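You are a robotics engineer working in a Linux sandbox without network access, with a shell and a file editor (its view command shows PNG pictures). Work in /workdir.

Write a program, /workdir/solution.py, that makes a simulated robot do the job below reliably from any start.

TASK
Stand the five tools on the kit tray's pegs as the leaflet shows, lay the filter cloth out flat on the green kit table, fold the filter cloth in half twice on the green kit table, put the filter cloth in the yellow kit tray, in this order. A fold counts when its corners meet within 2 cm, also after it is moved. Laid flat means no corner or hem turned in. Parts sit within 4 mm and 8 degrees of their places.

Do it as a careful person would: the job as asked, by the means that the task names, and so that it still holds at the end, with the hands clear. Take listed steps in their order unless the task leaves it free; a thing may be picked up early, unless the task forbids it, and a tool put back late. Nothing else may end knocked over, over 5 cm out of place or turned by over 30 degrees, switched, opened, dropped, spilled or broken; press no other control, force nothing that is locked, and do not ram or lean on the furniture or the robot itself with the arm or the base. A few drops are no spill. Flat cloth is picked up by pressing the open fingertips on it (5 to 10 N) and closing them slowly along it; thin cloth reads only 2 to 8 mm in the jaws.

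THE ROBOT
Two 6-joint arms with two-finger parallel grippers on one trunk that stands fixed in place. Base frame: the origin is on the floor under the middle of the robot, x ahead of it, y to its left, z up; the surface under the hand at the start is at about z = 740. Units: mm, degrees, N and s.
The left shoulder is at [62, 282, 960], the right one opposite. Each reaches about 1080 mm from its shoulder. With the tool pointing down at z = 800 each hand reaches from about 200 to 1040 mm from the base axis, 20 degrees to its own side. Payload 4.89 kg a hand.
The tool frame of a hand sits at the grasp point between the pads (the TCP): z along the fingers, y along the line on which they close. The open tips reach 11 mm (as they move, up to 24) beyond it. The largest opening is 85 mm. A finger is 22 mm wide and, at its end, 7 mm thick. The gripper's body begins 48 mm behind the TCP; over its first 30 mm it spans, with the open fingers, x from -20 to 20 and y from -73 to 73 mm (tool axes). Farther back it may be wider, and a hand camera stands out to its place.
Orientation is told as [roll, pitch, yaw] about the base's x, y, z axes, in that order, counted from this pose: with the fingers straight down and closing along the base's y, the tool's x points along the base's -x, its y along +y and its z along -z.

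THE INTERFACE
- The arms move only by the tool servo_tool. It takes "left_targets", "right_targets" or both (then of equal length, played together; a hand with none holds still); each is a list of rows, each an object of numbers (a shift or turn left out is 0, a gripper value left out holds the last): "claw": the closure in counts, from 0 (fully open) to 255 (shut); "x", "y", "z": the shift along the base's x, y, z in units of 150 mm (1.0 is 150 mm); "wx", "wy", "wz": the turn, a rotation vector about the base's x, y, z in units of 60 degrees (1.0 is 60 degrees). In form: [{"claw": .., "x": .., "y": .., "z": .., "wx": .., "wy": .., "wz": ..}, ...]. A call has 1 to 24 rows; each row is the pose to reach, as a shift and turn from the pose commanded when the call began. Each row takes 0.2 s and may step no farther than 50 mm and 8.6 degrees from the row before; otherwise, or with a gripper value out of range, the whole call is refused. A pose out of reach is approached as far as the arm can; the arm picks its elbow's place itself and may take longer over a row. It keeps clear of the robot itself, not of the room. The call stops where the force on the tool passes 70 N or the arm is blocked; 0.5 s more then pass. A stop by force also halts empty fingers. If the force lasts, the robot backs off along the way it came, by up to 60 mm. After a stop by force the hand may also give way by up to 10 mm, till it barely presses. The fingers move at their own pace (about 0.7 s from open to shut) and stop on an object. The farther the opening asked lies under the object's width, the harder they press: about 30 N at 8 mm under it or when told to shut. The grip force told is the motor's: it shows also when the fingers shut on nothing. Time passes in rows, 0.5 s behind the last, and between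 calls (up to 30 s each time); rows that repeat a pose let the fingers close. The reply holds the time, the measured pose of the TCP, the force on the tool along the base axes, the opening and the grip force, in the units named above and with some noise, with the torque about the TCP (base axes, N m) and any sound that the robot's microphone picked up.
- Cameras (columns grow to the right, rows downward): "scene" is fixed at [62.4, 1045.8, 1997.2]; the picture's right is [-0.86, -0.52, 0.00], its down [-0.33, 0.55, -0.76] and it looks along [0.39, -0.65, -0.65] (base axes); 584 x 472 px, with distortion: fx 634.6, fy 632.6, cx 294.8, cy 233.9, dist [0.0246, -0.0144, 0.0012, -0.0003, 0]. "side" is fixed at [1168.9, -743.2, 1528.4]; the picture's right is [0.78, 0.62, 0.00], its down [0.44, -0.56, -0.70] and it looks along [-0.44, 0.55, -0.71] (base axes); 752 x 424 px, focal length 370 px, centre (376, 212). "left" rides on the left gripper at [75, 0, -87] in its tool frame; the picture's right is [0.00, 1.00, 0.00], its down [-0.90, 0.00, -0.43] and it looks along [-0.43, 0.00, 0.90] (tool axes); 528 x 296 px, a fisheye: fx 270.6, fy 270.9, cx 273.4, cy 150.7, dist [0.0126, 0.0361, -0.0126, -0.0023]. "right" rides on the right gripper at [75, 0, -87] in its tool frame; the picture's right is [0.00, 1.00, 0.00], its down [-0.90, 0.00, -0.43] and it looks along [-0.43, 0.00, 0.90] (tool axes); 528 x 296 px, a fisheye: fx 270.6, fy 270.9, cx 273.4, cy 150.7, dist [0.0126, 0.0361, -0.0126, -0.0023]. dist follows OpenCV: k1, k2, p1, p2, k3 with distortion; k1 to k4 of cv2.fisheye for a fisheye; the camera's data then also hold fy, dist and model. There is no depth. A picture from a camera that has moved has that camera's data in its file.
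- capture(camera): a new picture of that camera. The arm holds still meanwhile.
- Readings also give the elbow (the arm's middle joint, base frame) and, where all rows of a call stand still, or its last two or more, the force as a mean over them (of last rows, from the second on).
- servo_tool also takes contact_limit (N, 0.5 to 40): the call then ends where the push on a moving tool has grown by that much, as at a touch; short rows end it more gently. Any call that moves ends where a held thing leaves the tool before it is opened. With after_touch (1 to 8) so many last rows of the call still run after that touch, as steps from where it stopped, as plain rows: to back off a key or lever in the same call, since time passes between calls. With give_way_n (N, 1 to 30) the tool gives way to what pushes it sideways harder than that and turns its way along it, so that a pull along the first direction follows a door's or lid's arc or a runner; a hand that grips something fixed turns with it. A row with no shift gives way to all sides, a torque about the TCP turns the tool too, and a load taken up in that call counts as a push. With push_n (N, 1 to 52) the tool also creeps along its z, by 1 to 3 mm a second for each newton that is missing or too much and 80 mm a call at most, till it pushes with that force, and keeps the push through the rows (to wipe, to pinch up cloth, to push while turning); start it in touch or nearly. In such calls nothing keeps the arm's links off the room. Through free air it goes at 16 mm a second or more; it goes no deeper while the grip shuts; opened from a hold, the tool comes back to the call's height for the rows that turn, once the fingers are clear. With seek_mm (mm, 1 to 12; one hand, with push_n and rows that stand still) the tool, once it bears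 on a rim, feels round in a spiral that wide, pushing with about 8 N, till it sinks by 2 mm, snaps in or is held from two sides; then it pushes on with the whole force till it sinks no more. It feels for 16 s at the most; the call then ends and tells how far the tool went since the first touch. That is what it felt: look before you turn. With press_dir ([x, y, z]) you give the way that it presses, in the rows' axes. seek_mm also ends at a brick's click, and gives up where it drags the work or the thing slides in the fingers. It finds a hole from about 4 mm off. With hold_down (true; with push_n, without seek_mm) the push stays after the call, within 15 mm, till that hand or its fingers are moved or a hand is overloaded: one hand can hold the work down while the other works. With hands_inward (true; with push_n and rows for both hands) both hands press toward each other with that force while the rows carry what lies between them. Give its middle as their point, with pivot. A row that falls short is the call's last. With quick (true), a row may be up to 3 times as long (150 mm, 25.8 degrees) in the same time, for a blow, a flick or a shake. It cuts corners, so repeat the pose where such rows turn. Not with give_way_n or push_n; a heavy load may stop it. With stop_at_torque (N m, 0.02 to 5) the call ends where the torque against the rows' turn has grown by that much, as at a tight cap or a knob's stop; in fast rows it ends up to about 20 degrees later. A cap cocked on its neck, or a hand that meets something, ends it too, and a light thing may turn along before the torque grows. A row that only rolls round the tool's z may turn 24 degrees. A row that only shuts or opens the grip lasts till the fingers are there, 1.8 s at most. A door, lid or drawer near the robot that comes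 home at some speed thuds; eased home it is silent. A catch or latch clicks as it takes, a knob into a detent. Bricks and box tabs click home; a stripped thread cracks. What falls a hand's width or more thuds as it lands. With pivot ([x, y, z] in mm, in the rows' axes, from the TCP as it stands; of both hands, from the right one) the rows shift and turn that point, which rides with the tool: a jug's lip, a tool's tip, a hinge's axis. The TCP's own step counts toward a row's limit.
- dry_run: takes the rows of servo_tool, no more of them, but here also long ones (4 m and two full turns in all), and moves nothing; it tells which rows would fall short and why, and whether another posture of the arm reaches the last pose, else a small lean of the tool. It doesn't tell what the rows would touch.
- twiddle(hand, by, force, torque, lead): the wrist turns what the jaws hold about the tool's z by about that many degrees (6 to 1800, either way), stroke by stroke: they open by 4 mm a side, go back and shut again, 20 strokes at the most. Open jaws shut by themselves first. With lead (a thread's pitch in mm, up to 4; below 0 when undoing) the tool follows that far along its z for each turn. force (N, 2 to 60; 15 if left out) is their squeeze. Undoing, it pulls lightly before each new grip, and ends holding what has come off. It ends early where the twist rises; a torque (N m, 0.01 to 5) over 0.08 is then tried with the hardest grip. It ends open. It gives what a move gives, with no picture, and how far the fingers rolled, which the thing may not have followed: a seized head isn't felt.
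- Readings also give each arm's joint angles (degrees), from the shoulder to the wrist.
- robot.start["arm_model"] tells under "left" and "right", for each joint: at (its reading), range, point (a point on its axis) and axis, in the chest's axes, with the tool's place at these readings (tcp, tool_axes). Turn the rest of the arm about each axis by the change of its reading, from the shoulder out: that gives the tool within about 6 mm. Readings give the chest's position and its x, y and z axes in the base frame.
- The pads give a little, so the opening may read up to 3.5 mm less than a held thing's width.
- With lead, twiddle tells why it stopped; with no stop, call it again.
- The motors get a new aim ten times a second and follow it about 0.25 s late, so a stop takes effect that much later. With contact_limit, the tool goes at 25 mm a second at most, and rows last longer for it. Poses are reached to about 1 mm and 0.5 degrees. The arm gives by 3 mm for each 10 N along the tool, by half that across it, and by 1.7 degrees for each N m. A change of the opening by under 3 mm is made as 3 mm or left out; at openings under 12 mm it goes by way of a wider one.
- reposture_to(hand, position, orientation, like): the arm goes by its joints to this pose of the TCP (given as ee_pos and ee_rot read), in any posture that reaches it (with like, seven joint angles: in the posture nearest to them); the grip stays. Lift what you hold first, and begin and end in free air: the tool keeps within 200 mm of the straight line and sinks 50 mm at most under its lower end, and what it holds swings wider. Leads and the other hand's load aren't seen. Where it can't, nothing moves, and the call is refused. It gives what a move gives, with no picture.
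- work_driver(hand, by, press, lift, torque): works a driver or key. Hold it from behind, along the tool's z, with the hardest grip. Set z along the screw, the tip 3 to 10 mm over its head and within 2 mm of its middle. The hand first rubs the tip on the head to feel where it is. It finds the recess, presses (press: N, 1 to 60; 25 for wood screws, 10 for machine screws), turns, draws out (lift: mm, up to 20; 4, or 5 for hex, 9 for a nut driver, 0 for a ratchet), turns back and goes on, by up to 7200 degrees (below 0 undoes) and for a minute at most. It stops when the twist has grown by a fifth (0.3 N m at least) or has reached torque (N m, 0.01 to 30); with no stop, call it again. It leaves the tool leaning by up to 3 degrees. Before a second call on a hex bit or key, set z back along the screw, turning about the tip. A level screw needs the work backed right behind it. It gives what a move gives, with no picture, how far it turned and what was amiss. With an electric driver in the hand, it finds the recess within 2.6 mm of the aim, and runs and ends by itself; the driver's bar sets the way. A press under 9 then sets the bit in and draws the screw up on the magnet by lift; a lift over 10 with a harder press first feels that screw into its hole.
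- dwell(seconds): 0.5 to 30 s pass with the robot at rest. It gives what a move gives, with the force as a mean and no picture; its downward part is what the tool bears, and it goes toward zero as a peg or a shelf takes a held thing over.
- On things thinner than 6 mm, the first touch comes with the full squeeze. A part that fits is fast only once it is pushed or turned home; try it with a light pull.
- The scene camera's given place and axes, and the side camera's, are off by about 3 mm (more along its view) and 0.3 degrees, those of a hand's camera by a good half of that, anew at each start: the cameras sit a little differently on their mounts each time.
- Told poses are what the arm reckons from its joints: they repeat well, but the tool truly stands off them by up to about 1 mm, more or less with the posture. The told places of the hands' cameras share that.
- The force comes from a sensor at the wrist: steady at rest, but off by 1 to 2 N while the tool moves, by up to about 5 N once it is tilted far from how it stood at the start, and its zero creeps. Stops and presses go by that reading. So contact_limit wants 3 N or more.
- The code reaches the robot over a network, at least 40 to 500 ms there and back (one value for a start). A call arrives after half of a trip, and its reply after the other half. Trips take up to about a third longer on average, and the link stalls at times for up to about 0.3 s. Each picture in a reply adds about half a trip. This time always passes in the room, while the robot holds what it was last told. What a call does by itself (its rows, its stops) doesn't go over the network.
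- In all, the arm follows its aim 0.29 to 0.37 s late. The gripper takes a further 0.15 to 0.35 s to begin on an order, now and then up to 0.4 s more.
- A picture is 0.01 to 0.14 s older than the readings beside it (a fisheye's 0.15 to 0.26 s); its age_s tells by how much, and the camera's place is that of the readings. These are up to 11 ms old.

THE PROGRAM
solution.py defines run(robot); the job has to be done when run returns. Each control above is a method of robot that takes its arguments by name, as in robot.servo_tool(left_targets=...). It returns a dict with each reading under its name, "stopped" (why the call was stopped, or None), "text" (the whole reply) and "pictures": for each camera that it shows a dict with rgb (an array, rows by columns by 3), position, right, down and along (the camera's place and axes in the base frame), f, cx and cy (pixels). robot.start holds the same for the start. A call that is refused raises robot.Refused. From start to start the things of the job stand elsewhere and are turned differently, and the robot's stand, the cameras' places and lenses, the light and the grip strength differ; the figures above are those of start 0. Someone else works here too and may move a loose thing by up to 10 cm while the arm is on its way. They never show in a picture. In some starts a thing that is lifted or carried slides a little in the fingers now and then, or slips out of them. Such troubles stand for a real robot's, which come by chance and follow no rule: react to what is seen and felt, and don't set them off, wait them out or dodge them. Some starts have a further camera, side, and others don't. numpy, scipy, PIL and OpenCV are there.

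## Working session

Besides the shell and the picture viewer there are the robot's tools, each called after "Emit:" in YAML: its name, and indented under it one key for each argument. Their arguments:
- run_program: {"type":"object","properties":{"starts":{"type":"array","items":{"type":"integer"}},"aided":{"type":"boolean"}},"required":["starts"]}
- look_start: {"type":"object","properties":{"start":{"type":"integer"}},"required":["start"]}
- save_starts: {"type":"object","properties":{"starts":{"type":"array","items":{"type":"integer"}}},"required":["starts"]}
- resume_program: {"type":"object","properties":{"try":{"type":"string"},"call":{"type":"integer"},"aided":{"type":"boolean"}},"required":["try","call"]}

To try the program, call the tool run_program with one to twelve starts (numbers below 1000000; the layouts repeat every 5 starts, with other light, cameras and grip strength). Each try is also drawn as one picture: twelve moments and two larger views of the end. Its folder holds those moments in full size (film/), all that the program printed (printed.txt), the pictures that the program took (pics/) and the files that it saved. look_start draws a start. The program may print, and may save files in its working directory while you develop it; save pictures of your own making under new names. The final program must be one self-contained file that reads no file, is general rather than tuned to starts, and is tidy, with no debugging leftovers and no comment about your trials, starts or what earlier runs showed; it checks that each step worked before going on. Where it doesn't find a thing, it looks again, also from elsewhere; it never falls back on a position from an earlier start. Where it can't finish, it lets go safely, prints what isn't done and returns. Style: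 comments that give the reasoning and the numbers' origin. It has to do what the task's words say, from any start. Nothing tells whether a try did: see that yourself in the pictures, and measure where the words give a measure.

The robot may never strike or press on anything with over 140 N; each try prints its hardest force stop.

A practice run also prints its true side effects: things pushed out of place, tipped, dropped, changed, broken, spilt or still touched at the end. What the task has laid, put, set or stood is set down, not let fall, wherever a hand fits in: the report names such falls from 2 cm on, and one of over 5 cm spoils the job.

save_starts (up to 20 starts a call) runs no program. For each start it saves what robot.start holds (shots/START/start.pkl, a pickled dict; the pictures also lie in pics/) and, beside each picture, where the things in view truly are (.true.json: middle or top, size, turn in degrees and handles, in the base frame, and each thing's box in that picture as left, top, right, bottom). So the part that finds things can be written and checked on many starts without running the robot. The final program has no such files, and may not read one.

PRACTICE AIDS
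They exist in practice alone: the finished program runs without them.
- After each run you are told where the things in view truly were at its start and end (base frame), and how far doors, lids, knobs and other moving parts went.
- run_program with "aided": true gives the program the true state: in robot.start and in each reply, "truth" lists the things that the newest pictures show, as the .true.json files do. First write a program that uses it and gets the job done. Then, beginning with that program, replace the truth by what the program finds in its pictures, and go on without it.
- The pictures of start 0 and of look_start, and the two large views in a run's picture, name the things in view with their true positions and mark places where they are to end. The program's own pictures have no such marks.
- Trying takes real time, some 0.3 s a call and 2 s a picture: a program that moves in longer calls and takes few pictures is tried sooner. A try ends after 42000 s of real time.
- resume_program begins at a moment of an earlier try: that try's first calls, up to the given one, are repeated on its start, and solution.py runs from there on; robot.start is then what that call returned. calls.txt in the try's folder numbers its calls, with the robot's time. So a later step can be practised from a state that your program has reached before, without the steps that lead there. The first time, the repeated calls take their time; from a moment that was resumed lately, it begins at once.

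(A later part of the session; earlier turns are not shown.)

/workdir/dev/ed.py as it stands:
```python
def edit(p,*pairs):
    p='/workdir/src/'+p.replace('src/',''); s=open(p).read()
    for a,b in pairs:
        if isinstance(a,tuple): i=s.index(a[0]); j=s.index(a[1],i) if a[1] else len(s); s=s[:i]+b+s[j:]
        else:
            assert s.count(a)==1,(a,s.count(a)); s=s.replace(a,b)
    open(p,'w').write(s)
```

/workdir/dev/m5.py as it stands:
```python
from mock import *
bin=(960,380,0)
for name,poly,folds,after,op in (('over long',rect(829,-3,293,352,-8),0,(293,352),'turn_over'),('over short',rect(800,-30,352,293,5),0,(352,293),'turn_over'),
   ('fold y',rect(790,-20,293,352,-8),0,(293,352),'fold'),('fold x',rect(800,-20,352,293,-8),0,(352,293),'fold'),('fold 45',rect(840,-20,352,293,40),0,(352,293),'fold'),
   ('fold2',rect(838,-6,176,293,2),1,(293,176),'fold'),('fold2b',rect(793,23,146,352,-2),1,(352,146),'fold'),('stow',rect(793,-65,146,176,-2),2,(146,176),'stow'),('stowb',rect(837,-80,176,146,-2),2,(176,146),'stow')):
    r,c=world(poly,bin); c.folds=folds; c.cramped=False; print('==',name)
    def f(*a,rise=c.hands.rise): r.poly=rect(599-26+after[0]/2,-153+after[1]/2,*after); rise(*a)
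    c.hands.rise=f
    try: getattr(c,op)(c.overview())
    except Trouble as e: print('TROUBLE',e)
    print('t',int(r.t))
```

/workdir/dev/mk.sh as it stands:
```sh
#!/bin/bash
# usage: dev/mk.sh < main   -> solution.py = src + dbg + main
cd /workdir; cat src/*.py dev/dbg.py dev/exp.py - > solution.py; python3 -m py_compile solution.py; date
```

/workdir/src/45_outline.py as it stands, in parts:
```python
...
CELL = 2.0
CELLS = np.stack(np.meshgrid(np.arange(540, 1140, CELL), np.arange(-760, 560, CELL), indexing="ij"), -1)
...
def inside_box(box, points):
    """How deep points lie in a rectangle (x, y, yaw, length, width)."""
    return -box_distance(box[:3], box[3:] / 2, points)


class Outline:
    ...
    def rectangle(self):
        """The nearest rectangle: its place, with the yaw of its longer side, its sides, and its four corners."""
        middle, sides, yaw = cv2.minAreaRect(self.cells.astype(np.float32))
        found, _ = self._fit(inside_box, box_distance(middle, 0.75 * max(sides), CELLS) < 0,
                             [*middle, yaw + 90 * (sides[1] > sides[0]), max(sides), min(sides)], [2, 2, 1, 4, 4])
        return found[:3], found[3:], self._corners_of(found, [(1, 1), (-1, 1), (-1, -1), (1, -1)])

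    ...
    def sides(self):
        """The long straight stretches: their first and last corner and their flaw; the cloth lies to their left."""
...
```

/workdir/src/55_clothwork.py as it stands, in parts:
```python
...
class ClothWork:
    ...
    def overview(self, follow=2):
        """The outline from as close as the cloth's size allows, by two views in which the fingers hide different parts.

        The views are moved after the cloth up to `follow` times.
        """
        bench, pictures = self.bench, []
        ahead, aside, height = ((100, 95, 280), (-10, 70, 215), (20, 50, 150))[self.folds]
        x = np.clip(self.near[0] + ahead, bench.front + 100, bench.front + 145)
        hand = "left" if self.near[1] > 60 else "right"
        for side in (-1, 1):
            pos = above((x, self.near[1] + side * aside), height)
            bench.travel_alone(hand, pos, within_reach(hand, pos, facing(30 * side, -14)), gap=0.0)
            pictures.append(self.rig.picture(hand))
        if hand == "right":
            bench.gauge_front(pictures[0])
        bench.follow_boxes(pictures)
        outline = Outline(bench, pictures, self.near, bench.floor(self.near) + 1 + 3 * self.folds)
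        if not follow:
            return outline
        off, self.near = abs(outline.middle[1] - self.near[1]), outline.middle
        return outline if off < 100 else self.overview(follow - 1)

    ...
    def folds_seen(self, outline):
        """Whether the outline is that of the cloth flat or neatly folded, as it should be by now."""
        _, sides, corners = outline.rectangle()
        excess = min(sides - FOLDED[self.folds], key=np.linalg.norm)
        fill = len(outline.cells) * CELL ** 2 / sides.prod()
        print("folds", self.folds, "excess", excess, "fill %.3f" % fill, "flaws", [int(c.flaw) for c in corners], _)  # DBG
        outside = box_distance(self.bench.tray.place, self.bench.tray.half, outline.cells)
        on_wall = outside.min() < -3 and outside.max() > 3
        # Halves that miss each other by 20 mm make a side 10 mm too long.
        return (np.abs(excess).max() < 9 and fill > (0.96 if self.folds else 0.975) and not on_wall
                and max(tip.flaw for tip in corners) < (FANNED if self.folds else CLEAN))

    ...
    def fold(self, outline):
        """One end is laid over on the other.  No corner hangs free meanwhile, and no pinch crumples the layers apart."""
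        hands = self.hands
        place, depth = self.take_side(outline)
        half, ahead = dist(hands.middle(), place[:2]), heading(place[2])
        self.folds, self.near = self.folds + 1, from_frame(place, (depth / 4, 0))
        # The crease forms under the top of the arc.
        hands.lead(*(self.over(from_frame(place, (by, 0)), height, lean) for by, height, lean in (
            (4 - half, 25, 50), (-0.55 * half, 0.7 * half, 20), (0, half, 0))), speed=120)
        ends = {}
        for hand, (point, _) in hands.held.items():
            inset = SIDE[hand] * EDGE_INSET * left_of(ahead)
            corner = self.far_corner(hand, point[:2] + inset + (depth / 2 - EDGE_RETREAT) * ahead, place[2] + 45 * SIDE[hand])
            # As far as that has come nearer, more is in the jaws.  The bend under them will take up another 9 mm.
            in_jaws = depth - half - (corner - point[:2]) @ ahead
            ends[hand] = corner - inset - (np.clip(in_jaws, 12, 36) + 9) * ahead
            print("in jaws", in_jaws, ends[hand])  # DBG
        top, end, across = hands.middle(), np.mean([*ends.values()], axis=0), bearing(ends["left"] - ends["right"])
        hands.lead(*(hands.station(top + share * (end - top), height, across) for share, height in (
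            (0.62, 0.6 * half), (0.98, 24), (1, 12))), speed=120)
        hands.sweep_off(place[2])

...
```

View /workdir/tmp/a.png

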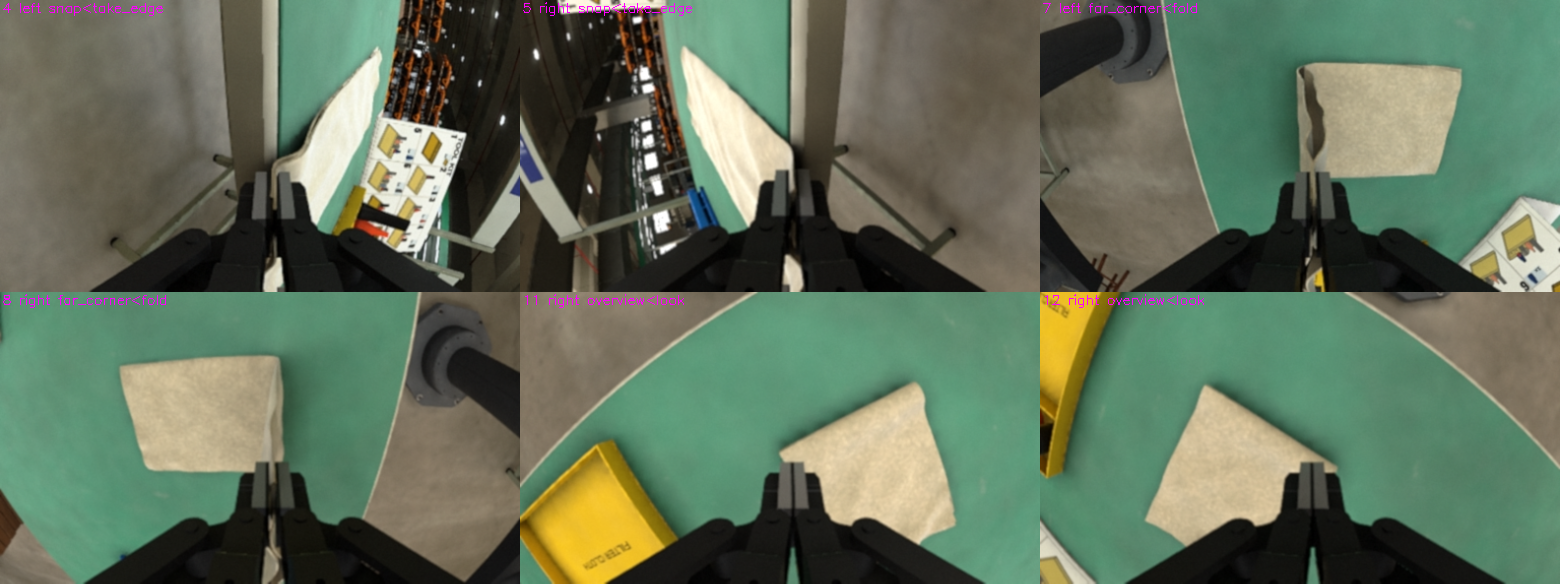

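```bash
cd /workdir/dev; python3 - <<'E'
from ed import edit
edit('55_clothwork.py',
('bench.front + 100, bench.front + 145)','bench.front + 100, bench.front + 145 + 55 * self.folds)'),
('''        _, sides, corners = outline.rectangle()
        excess''','''        place, sides, corners = outline.rectangle()
        excess'''),
('''        fill = len(outline.cells) * CELL ** 2 / sides.prod()
''','''        unseen = np.sum((outline.votes == 0) & (inside_box(np.r_[place, sides], CELLS) > 0))
        fill = (len(outline.cells) + unseen) * CELL ** 2 / sides.prod()
'''),
('''[int(c.flaw) for c in corners], _)''','''[int(c.flaw) for c in corners], place, unseen)'''),
('''The bend under them will take up another 9 mm.
''','''The bend under them takes up 6 mm and 3 for each layer.
'''),
('(np.clip(in_jaws, 12, 36) + 9)','(np.clip(in_jaws, 12, 36) + 6 + 3 * self.folds)'))
E
python3 m5.py 2>&1 | grep -v -E "far|jaws|slid" | tail; cd ..; cat src/40_tools.py
```

```text
== fold 45
t 46
== fold2
t 47
== fold2b
t 48
== stow
t 39
== stowb
t 39

# --------------------------------------------------------------------------
# The tools.  Only the right hand reaches the pegs, so the left one sets
# down within its reach those that stand too far to the left.
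# --------------------------------------------------------------------------
# A tool may slide down in the fingers by about this much and still be held.
SAG = 15.0
# Both hands reach this spot, and it is well away from the table's edge.
MEETING = np.array([780.0, -70.0])


class ToolWork:
    def __init__(self, bench):
        self.bench = bench
        self.rig = bench.rig
        self.held = None

    def wanted_yaw(self, tool):
        """The leaflet's view from above has the crevice tool's slot along the row, the upholstery tool's across."""
        return self.bench.tray.place[2] + (0.0 if tool.name == "upholstery tool" else 90.0)

    def grip_for(self, hand, tool):
        """The hand's rotation for the best grip on a standing tool; None if it can't reach or has no room.

        A flat tool is taken by its faces, which sets its yaw exactly.  A far one is reached by leaning
        the hand about the line on which the fingers close, which leaves the pads upright.
        """
        pos = above(tool.place, tool.grip_height + self.bench.floor(tool.place))
        over = pos + (tool.height - tool.grip_height + 34) * UP
        way = self.bench.low_way(tool.place, MEETING, tool)
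        farthest = above(max(way, key=lambda spot: dist(spot, arm_base(hand)[:2])), tool.grip_height + 20)
        yaws = outward(hand, pos) + np.arange(-90, 91, 15) if tool.round else tool.place[2] + np.array([0, 180])
        others = self.bench.obstacles(but=tool)
        grips = []
        for yaw, lean in itertools.product(yaws, range(0, 31, 5)):
            rot = facing(yaw, lean)
            if reach_margin(hand, over, rot) < 8 or reach_margin(hand, farthest, rot) < 16:
                continue
            room = clearance(others, *hand_spheres(pos, rot, tool.grip_width + 22))
            if room > (3 if hand == "right" and tool.place[1] > 0 else -3):
                # A leaning hand is wider, which on the way may force the tool up over its neighbours.
                room = min(room, *(clearance(others, *hand_spheres(above(spot, tool.grip_height + 14), rot, tool.grip_width))
                                   for spot in way[:12]))
                grips.append((min(room, 14.0) - 0.2 * lean - 0.03 * abs(wrap(yaw - self.wanted_yaw(tool))), rot))
        return max(grips, key=lambda grip: grip[0], default=(0, None))[1]

    def free_spot(self, tool, near):
        """A bare place on the table that both hands reach."""
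        spots = np.array([(x, y) for x in range(700, 820, 20) for y in range(-180, 61, 20)], float)
        spots = np.array([s for s in spots if all(reach_margin(h, above(s, 190), facing(0)) > 10 for h in HANDS)])
        return spots[np.argmax(np.minimum(self.bench.room(spots, but=tool), 120) - 0.05 * np.linalg.norm(spots - near, axis=1))]

    def holds(self, hand, tool):
        return abs(self.rig.gap(hand) - tool.grip_width) < 0.4 * tool.grip_width and self.rig.squeeze(hand) > 1

    def pick(self, hand, tool):
        """Take a standing tool and lift it clear."""
        rig, bench = self.rig, self.bench
        floor = bench.floor(tool.place)
        for _ in range(3):
            rot = self.grip_for(hand, tool)
            if rot is None:
                raise Beyond(f"the {tool.name} is out of the {hand} hand's reach")
            # From just over the tool it is seen once more, as it may have been moved meanwhile.
            bench.travel_alone(hand, above(tool.place[:2] - 70 * tool_axes(rot)[:2, 2], floor + tool.height + 32), rot)
            views = [rig.picture(hand)]
            place = tool.fit(views, tool.place, floor=floor)
            if tool.match(views, tool.solid(place, floor)) < 0.5:
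                raise Trouble(f"the {tool.name} is no longer where it was")
            moved, tool.place = dist(place[:2], tool.place[:2]), place
            if moved < 10:
                break
        if not tool.round:
            rot = yawed(wrap(tool.place[2] - yaw_of(rot), 180)) * rot
        rig.move(hand, above(tool.place, floor + tool.height + 28), rot, gap=tool.grip_width + 22)
        if rig.move(hand, above(tool.place, floor + tool.grip_height), contact_limit=TOUCH):
            raise Trouble(f"the fingers touched something on the way down to the {tool.name}")
        rig.jaws({hand: tool.opening(tool.grip_width)})
        if not self.holds(hand, tool):
            raise Trouble(f"the fingers missed the {tool.name}")
        self.held = hand

    def foot_in_hand(self, hand, tool, picture):
        """By how much the foot of a held tool has slid along the pads, as a shift on the table."""
        pos, turned = self.rig.pos(hand), yawed(yaw_of(self.rig.rot(hand)))

        def solid(seat):
            rings = tool.rings @ Rotation.from_euler("y", seat[1], degrees=True).as_matrix().T
            return pos + (rings + [seat[0], 0, -tool.grip_height]) @ turned.as_matrix().T
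        seat = climb(lambda s: class_counts(*silhouette(picture, solid(s))) @ tool.weights, [0, 0], [4, 4], 5)
        print(tool.name, "seat", seat, tool.match([picture], solid(seat)))  # DBG
        if abs(seat[1]) > 12 or abs(seat[0]) > 7:
            raise Trouble(f"the {tool.name} hangs askew in the {hand} hand")
        # The picture tells the shift to about 1.5 mm, so a lesser one is no news.
        return turned.apply([seat[0] * (abs(seat[0]) > 2.5), 0, 0])[:2]

    def carry(self, hand, tool, spots, yaw, last=0.0, least=14.0):
        """Take the held tool to some spots in turn and bring the hand to a yaw.

        Its foot stays as low as clears everything, so that it has little way to fall and to roll if it slips.
        """
        rig = self.rig
        start, rot = rig.aim[hand]
        obstacles = self.bench.obstacles(but=tool)
        spots = np.vstack([self.bench.low_way(start, spots[0], tool), *spots[1:]])
        # The hand turns where there is most room.
        shares = np.r_[0.0, np.clip(self.bench.room(spots[1:], but=tool), 15, 100).cumsum()]
        rots = [yawed(wrap(yaw - yaw_of(rot)) * share / shares[-1]) * rot for share in shares]

        def lowest(spot, rot):
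            for foot in np.arange(least, 160.0, 6.0) + self.bench.floor(spot):
                load = tool.solid(np.r_[spot, yaw_of(rot)], foot)[:, ::2].reshape(-1, 3)
                load = np.vstack([load, (load[:12] + above(spot, foot)) / 2])
                hand_room = clearance(obstacles, *hand_spheres(above(spot, foot + tool.grip_height), rot, rig.gap(hand)))
                if min(clearance(obstacles, load - SAG * UP, 0.0), hand_room) > 4:
                    break
            return foot
        feet = np.array([lowest(spot, rot) for spot, rot in zip(spots, rots)])
        halfway = [lowest(spot, rot) for spot, rot in zip((spots[1:] + spots[:-1]) / 2, rots)]
        feet = np.max([feet, [0.0, *halfway], [*halfway, 0.0], [0.0] * len(halfway) + [last]], axis=0)
        # It climbs by 45 degrees at most, as the arm rounds off sharper corners.
        feet = (feet - 24.0 * np.abs(np.subtract.outer(range(len(feet)), range(len(feet))))).max(axis=1)
        way = [(above(spot, foot + tool.grip_height), rot) for spot, foot, rot in zip(spots, feet, rots)]
        stopped = rig.follow({hand: [(pos, within_reach(hand, pos, rot)) for pos, rot in way]}, speed=175)
        if stopped or not self.holds(hand, tool):
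            raise Trouble(stopped or f"the {tool.name} has left the {hand} hand")

    def let_go(self, hand, tool):
        """Open by a little only, as neighbours may stand close, and rise clear of the tool."""
        self.held = None
        self.rig.jaws({hand: min(max(self.rig.gap(hand), tool.grip_width) + 10, MAX_GAP)})
        pos = self.rig.aim[hand][0] + (tool.height - tool.grip_height + 45) * UP
        self.rig.move(hand, pos, within_reach(hand, pos, self.rig.aim[hand][1]), speed=150)

    def set_down(self, hand, tool, spot, yaw, **how):
        self.carry(hand, tool, [spot], yaw, **how)
        self.rig.move(hand, above(spot, tool.grip_height - 8), speed=25, contact_limit=TOUCH)
        self.let_go(hand, tool)
        tool.place = np.r_[spot, yaw]

    def pass_over(self, tool):
        """The left hand stands the tool within the right one's reach."""
        self.pick("left", tool)
        yaw = yaw_of(self.rig.aim["left"][1])
        if tool_axes(self.rig.aim["left"][1])[2, 2] < -0.99 and not tool.round:
            yaw += wrap(self.wanted_yaw(tool) - yaw, 180)
        self.set_down("left", tool, self.free_spot(tool, MEETING), yaw)

    def put_on_peg(self, tool):
        rig, bench = self.rig, self.bench
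        self.pick("right", tool)
        yaw, peg = self.wanted_yaw(tool), bench.peg(tool)
        ahead = heading(bench.tray.place[2])
        # With the peg off to one side of the fingers, one picture shows both it and the held tool.
        spots = [peg - 75 * ahead] if tool.name != "upholstery tool" else [peg - 85 * ahead + 10 * left_of(ahead),
                                                                           peg - 85 * ahead - 30 * left_of(ahead),
                                                                           peg - 65 * left_of(ahead)]
        spots[-1] = spots[-1] + 25 * heading(yaw)
        self.carry("right", tool, spots, yaw, last=TRAY_WALL + SAG + 5)
        picture = rig.picture("right")
        aim = peg - self.foot_in_hand("right", tool, picture)
        found = find_peg(picture, peg)
        print(tool.name, "peg", None if found is None else found - peg)  # DBG
        if found is None or dist(found, peg) > 3:
            bench.gauged = False
            raise Trouble("the peg is no longer where it was")
        self.feel_onto_peg(tool, aim)
        doubtful = tool.soft or rig.pos("right")[2] > TABLE_Z + TRAY_FLOOR + tool.grip_height + 2
        self.let_go("right", tool)
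        tool.place = np.r_[peg, yaw]
        if doubtful:
            self.press_home(tool)

    def press_home(self, tool):
        """Push a tool down on its peg with the fingertips, which also tells whether it is seated."""
        rig = self.rig
        gap = max(2 * tool.rings[-1, :, 1].max() - 16, 0.0)
        seated, rot = tips_at(above(tool.place, TRAY_FLOOR + tool.height), facing(tool.place[2]), gap)
        rig.move("right", seated + (PEG_TOP + 3) * UP, rot)
        rig.jaws({"right": gap})
        rig.move("right", seated - 6 * UP, speed=20, contact_limit=2 * TOUCH)
        proud = rig.pos("right")[2] - seated[2]
        print("proud", proud)  # DBG
        rig.shift("right", 25 * UP)
        if proud > 3:
            raise Trouble(f"the {tool.name} sticks on its peg")

    def feel_onto_peg(self, tool, aim):
        """Lower the held tool over its peg, which it fits to little more than 1 mm.

        The tray is loose and would follow a rubbing search.  So if the socket's rim lands on the peg, the
        tool is lifted and put down again a little aside, first along the pads, which don't centre it.
        """
        rig = self.rig
        hover, rot = tool.grip_height + TRAY_WALL + SAG, rig.aim["right"][1]
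        for aside in [(0, 0), (1.6, 0), (-1.6, 0), (0.8, 1.4), (-0.8, -1.4), (0.8, -1.4), (-0.8, 1.4), (3.2, 0), (-3.2, 0)]:
            spot = from_frame(np.r_[aim, yaw_of(rot)], aside)
            stopped = rig.follow({"right": [(above(rig.aim["right"][0], hover), rot), (above(spot, hover), rot)]}, speed=130)
            rig.aim["right"] = (rig.pos("right"), rot)
            gap = rig.gap("right")
            rig.move("right", above(spot, tool.grip_height - 4), speed=20, contact_limit=TOUCH)
            if stopped or not self.holds("right", tool):
                raise Trouble(stopped or f"the {tool.name} has left the right hand")
            hover = rig.pos("right")[2] - TABLE_Z + 3
            print("tap", aside, hover - 3 - tool.grip_height)  # DBG
            # A rubber socket rubs from some 3 mm down the peg, which rounds it and so spreads the jaws.
            sunk = PEG_TOP + tool.grip_height + 3 - hover
            if sunk > 5 or tool.soft and (rig.gap("right") > gap + 1 or sunk > 2 and aside == (0, 0)):
                if tool.soft:
                    rig.move("right", above(spot, tool.grip_height + TRAY_FLOOR), speed=20, contact_limit=4 * TOUCH)
                return
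        raise Trouble(f"the {tool.name} does not go onto its peg")

    # ---- a tool that has fallen over ----

    def plan_raising(self, tool):
        """A grip on a fallen tool's socket and the way to where it is set down: (hand, waypoints, upright).

        The hand leans toward the tool's mouth, so that a quarter turn stands the tool up and leaves the
        hand leaning the other way.  Where no arm can do that, the tool is first laid down at a better place.
        """
        rot, foot = resting(tool.rings, tool.place)
        axis = rot[:, 2]
        socket = foot + 21 * axis + self.bench.floor(tool.place) * UP
        across = unit(np.cross(UP, axis))
        obstacles = self.bench.obstacles(but=tool)
        table = [((self.bench.front + 400, 0, 0), np.array([400.0, 1000.0]), 0.0)]
        spot = self.free_spot(tool, (730, -110))
        raised = Rotation.from_rotvec(-across * np.arccos(axis[2]))
        plans = []
        for hand, lean, side, roll in itertools.product(HANDS, (45, 35, 25, 0, -25, -45), (1, -1), (0, 15, -15)):
            along = Rotation.from_rotvec(across * (90 + lean), degrees=True).apply(axis)
            axes = np.array([np.cross(side * across, along), side * across, along]).T
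            grip = Rotation.from_rotvec(axis * roll, degrees=True) * Rotation.from_matrix(axes @ TOOL_AXES)
            # The socket's middle lies 9 mm up the pads, which keeps the tips off the table.
            pos = socket - (14 + 0.3 * abs(roll)) * tool_axes(grip)[:, 2]
            lifted = pos + 60 * UP
            room = clearance(obstacles, *hand_spheres(pos, grip, 54))
            if min(reach_margin(hand, p, grip) for p in (pos, lifted)) < 4 or room < -4:
                continue
            for upright, yaw, high in itertools.product((True, False), range(-180, 180, 20), (0, 130)):
                turn = yawed(yaw) * (raised if upright else Rotation.identity())
                if (lean < 25 or roll) if upright else abs(wrap(bearing(turn.apply(axis)) - 180)) > 100:
                    continue
                end = above(spot, 21 if upright else 19) + turn.apply(pos - socket)
                cost = (300 * (not upright) + abs(lean - 45 * upright) + 3 * abs(roll) + 0.2 * abs(yaw) - 10 * min(room, 6)
                        + 0.1 * np.degrees(grip.magnitude()) + high)
                plans.append((cost, hand, [(pos, grip), (lifted + high * UP, grip),
                                           (np.r_[end[:2], lifted[2] + high], turn * grip), (end, turn * grip)], upright))
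        for _, hand, way, upright in sorted(plans, key=lambda plan: plan[0]):
            load = way[0][1].inv().apply(socket + np.outer([0, 0.5, 1], (tool.height - 21) * axis) - way[0][0])
            if reach_margin(hand, *way[-1]) > 4 and all(
                    reach_margin(hand, pos, rot) > 4 and clearance(obstacles + table, *hand_spheres(pos, rot, 50)) > 0
                    and clearance(obstacles, pos + rot.apply(load), 20.0) > 5 for pos, rot in poses_along(way[1:])):
                return hand, way, upright
        raise Beyond(f"the fallen {tool.name} is out of reach")

    def raise_fallen(self, tool):
        rig, bench = self.rig, self.bench
        middle = from_frame(tool.place, [0.4 * tool.height, 0])
        hand = min(HANDS, key=lambda h: dist(middle, arm_base(h)[:2]))
        views = []
        for aside in (-70, 70):
            pos = above(middle + [0, aside], 170)
            bench.travel_alone(hand, pos, within_reach(hand, pos, facing(0)))
            views.append(rig.picture(hand))
        tool.place = None
        tool.place = bench.find_tool(tool, views)
        if tool.place is None or len(tool.place) == 3:
            return
        hand, (grip, lifted, over, end), upright = self.plan_raising(tool)
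        bench.travel_alone(hand, *lifted, gap=54)
        rig.move(hand, grip[0] + 32 * UP)
        if rig.move(hand, *grip, contact_limit=TOUCH) and dist(rig.pos(hand), grip[0]) > 6:
            raise Trouble(f"the fingers touched something on the way down to the fallen {tool.name}")
        rig.jaws({hand: 0.0})
        if not (18 if tool.soft else 28) < rig.gap(hand) < 48:
            raise Trouble(f"the fingers missed the fallen {tool.name}")
        stopped = rig.follow({hand: [lifted, over, (end[0] + 18 * UP, end[1])]}, speed=140)
        if stopped:
            raise Trouble(stopped)
        rig.move(hand, end[0] - 12 * UP, speed=25, contact_limit=TOUCH)
        self.withdraw(hand, 60.0)
        bench.survey(1)

    def withdraw(self, hand, gap):
        """Open the fingers, draw them back along their length and rise."""
        self.rig.jaws({hand: min(gap, MAX_GAP)})
        pos, rot = self.rig.aim[hand]
        back = pos - 50 * tool_axes(rot)[:, 2] + 10 * UP
        self.rig.follow({hand: [(p, within_reach(hand, p, rot)) for p, _ in
                                poses_along([(pos, rot), (back, rot), (above(back, max(back[2] - TABLE_Z, 170)), rot)])]})

    # ---- the whole step ----

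    def misplaced(self):
        """Look at the row from two sides; gives the tools that are not seen on their pegs as wanted."""
        bench, views = self.bench, []
        for aside in (-60, 60):
            pos = above(from_frame(bench.tray.place, (75, aside)), 200)
            bench.travel_alone("right", pos, within_reach("right", pos, facing(bench.tray.place[2])))
            views.append(self.rig.picture("right"))
        wanted = np.array([np.r_[bench.peg(tool), self.wanted_yaw(tool)] for tool in bench.tools])
        places = np.array([tool.fit(views, guess, step=4.0, floor=TRAY_FLOOR) for tool, guess in zip(bench.tools, wanted)])
        # What all tools are off by in common is the tray's shift, or the camera's.
        offs = places - wanted - np.median(places - wanted, axis=0)
        print("offs", offs.round(1).tolist(), [round(t.match(views, t.solid(p, TRAY_FLOOR)), 2) for t, p in zip(bench.tools, places)])  # DBG
        return [tool for tool, place, off in zip(bench.tools, places, offs)
                if tool.match(views, tool.solid(place, TRAY_FLOOR)) < 0.35 or np.hypot(*off[:2]) > 6 or abs(off[2]) > 9]

    def recover(self, tool):
        """Set down what a hand still holds, to take it anew; else free the hands and look at everything."""
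        rig, hand = self.rig, self.held
        if hand is not None and self.holds(hand, tool):
            return self.set_down(hand, tool, self.free_spot(tool, MEETING), yaw_of(rig.aim[hand][1]), least=SAG + 7)
        self.held = None
        for hand in HANDS:
            if rig.pos(hand)[2] < TABLE_Z + 160:
                self.withdraw(hand, rig.gap(hand) + 12)
        self.bench.survey()

    def stand(self, tool):
        """Work on a tool until it is on its peg, or can't be found or reached."""
        troubled, in_vain = False, 0
        for _ in range(24):
            try:
                if troubled:
                    self.recover(tool)
                troubled = False
                if tool.place is None:
                    self.bench.survey(len(LOOKOUTS))
                    if tool.place is None:
                        raise Beyond(f"the {tool.name} is not in sight")
                elif not self.bench.gauged:
                    self.bench.gauge_tray()
                elif len(tool.place) > 3:
                    self.raise_fallen(tool)
                elif self.grip_for("right", tool) is None:
                    self.pass_over(tool)
                else:
                    return self.put_on_peg(tool)
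            except Trouble as trouble:
                print(f"{tool.name}: {trouble}")
                troubled = True
                in_vain += isinstance(trouble, Beyond)
                if in_vain == 2:
                    break
        self.recover(tool)

    def stand_all(self):
        """Stand the tools on their pegs in the leaflet's order; gives those with which that failed."""
        todo = self.bench.tools
        for again in (False, True):
            if again:
                self.bench.survey()
            for tool in todo:
                self.stand(tool)
            todo = self.misplaced()
            if not todo:
                break
        return todo
```

```bash
cd /workdir; ls; wc -l src/*.py; cat dev/whole.sh; cat dev/c3.sh
```

```text
__pycache__
dev
old
pics
runs
shots
solution.py
src
start0
tmp
   288 src/10_base.py
   227 src/20_vision.py
   402 src/30_world.py
   361 src/40_tools.py
   128 src/45_outline.py
   285 src/50_cloth.py
   480 src/55_clothwork.py
    38 src/60_run.py
  2209 total
#!/bin/bash
/workdir/dev/mk.sh <<E
LIMIT=${1:-3600}; REPEAT=${2:-4}
_run=run
def run(robot):
    _run(spy(robot))
E
#!/bin/bash
cat /workdir/runs/$(printf %03d $1)_start$2/log.txt | sed -n '/take_heap/,$p' | grep -E "^#|PIC.*overview|pinch<|draw_free|stopped|leant" | awk '/PIC.*overview/{c++; if(c%2) next; printf "[%s p%s] ",$1,$3; next} {print}' | grep -v -E "pinch<.* g(39|40)\.|corner \[|^[0-9]+ t[0-9/]+ unpinch" | sed 's/array//g; s/ F\[[^]]*\]//g; s/np.float64//g; s/^# plans \(([^)]*)\).*/  plan \1/; s/stopped in row.*: //; s/pinch<take_corners/pinch/' | cut -c1-${W:-140}
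```

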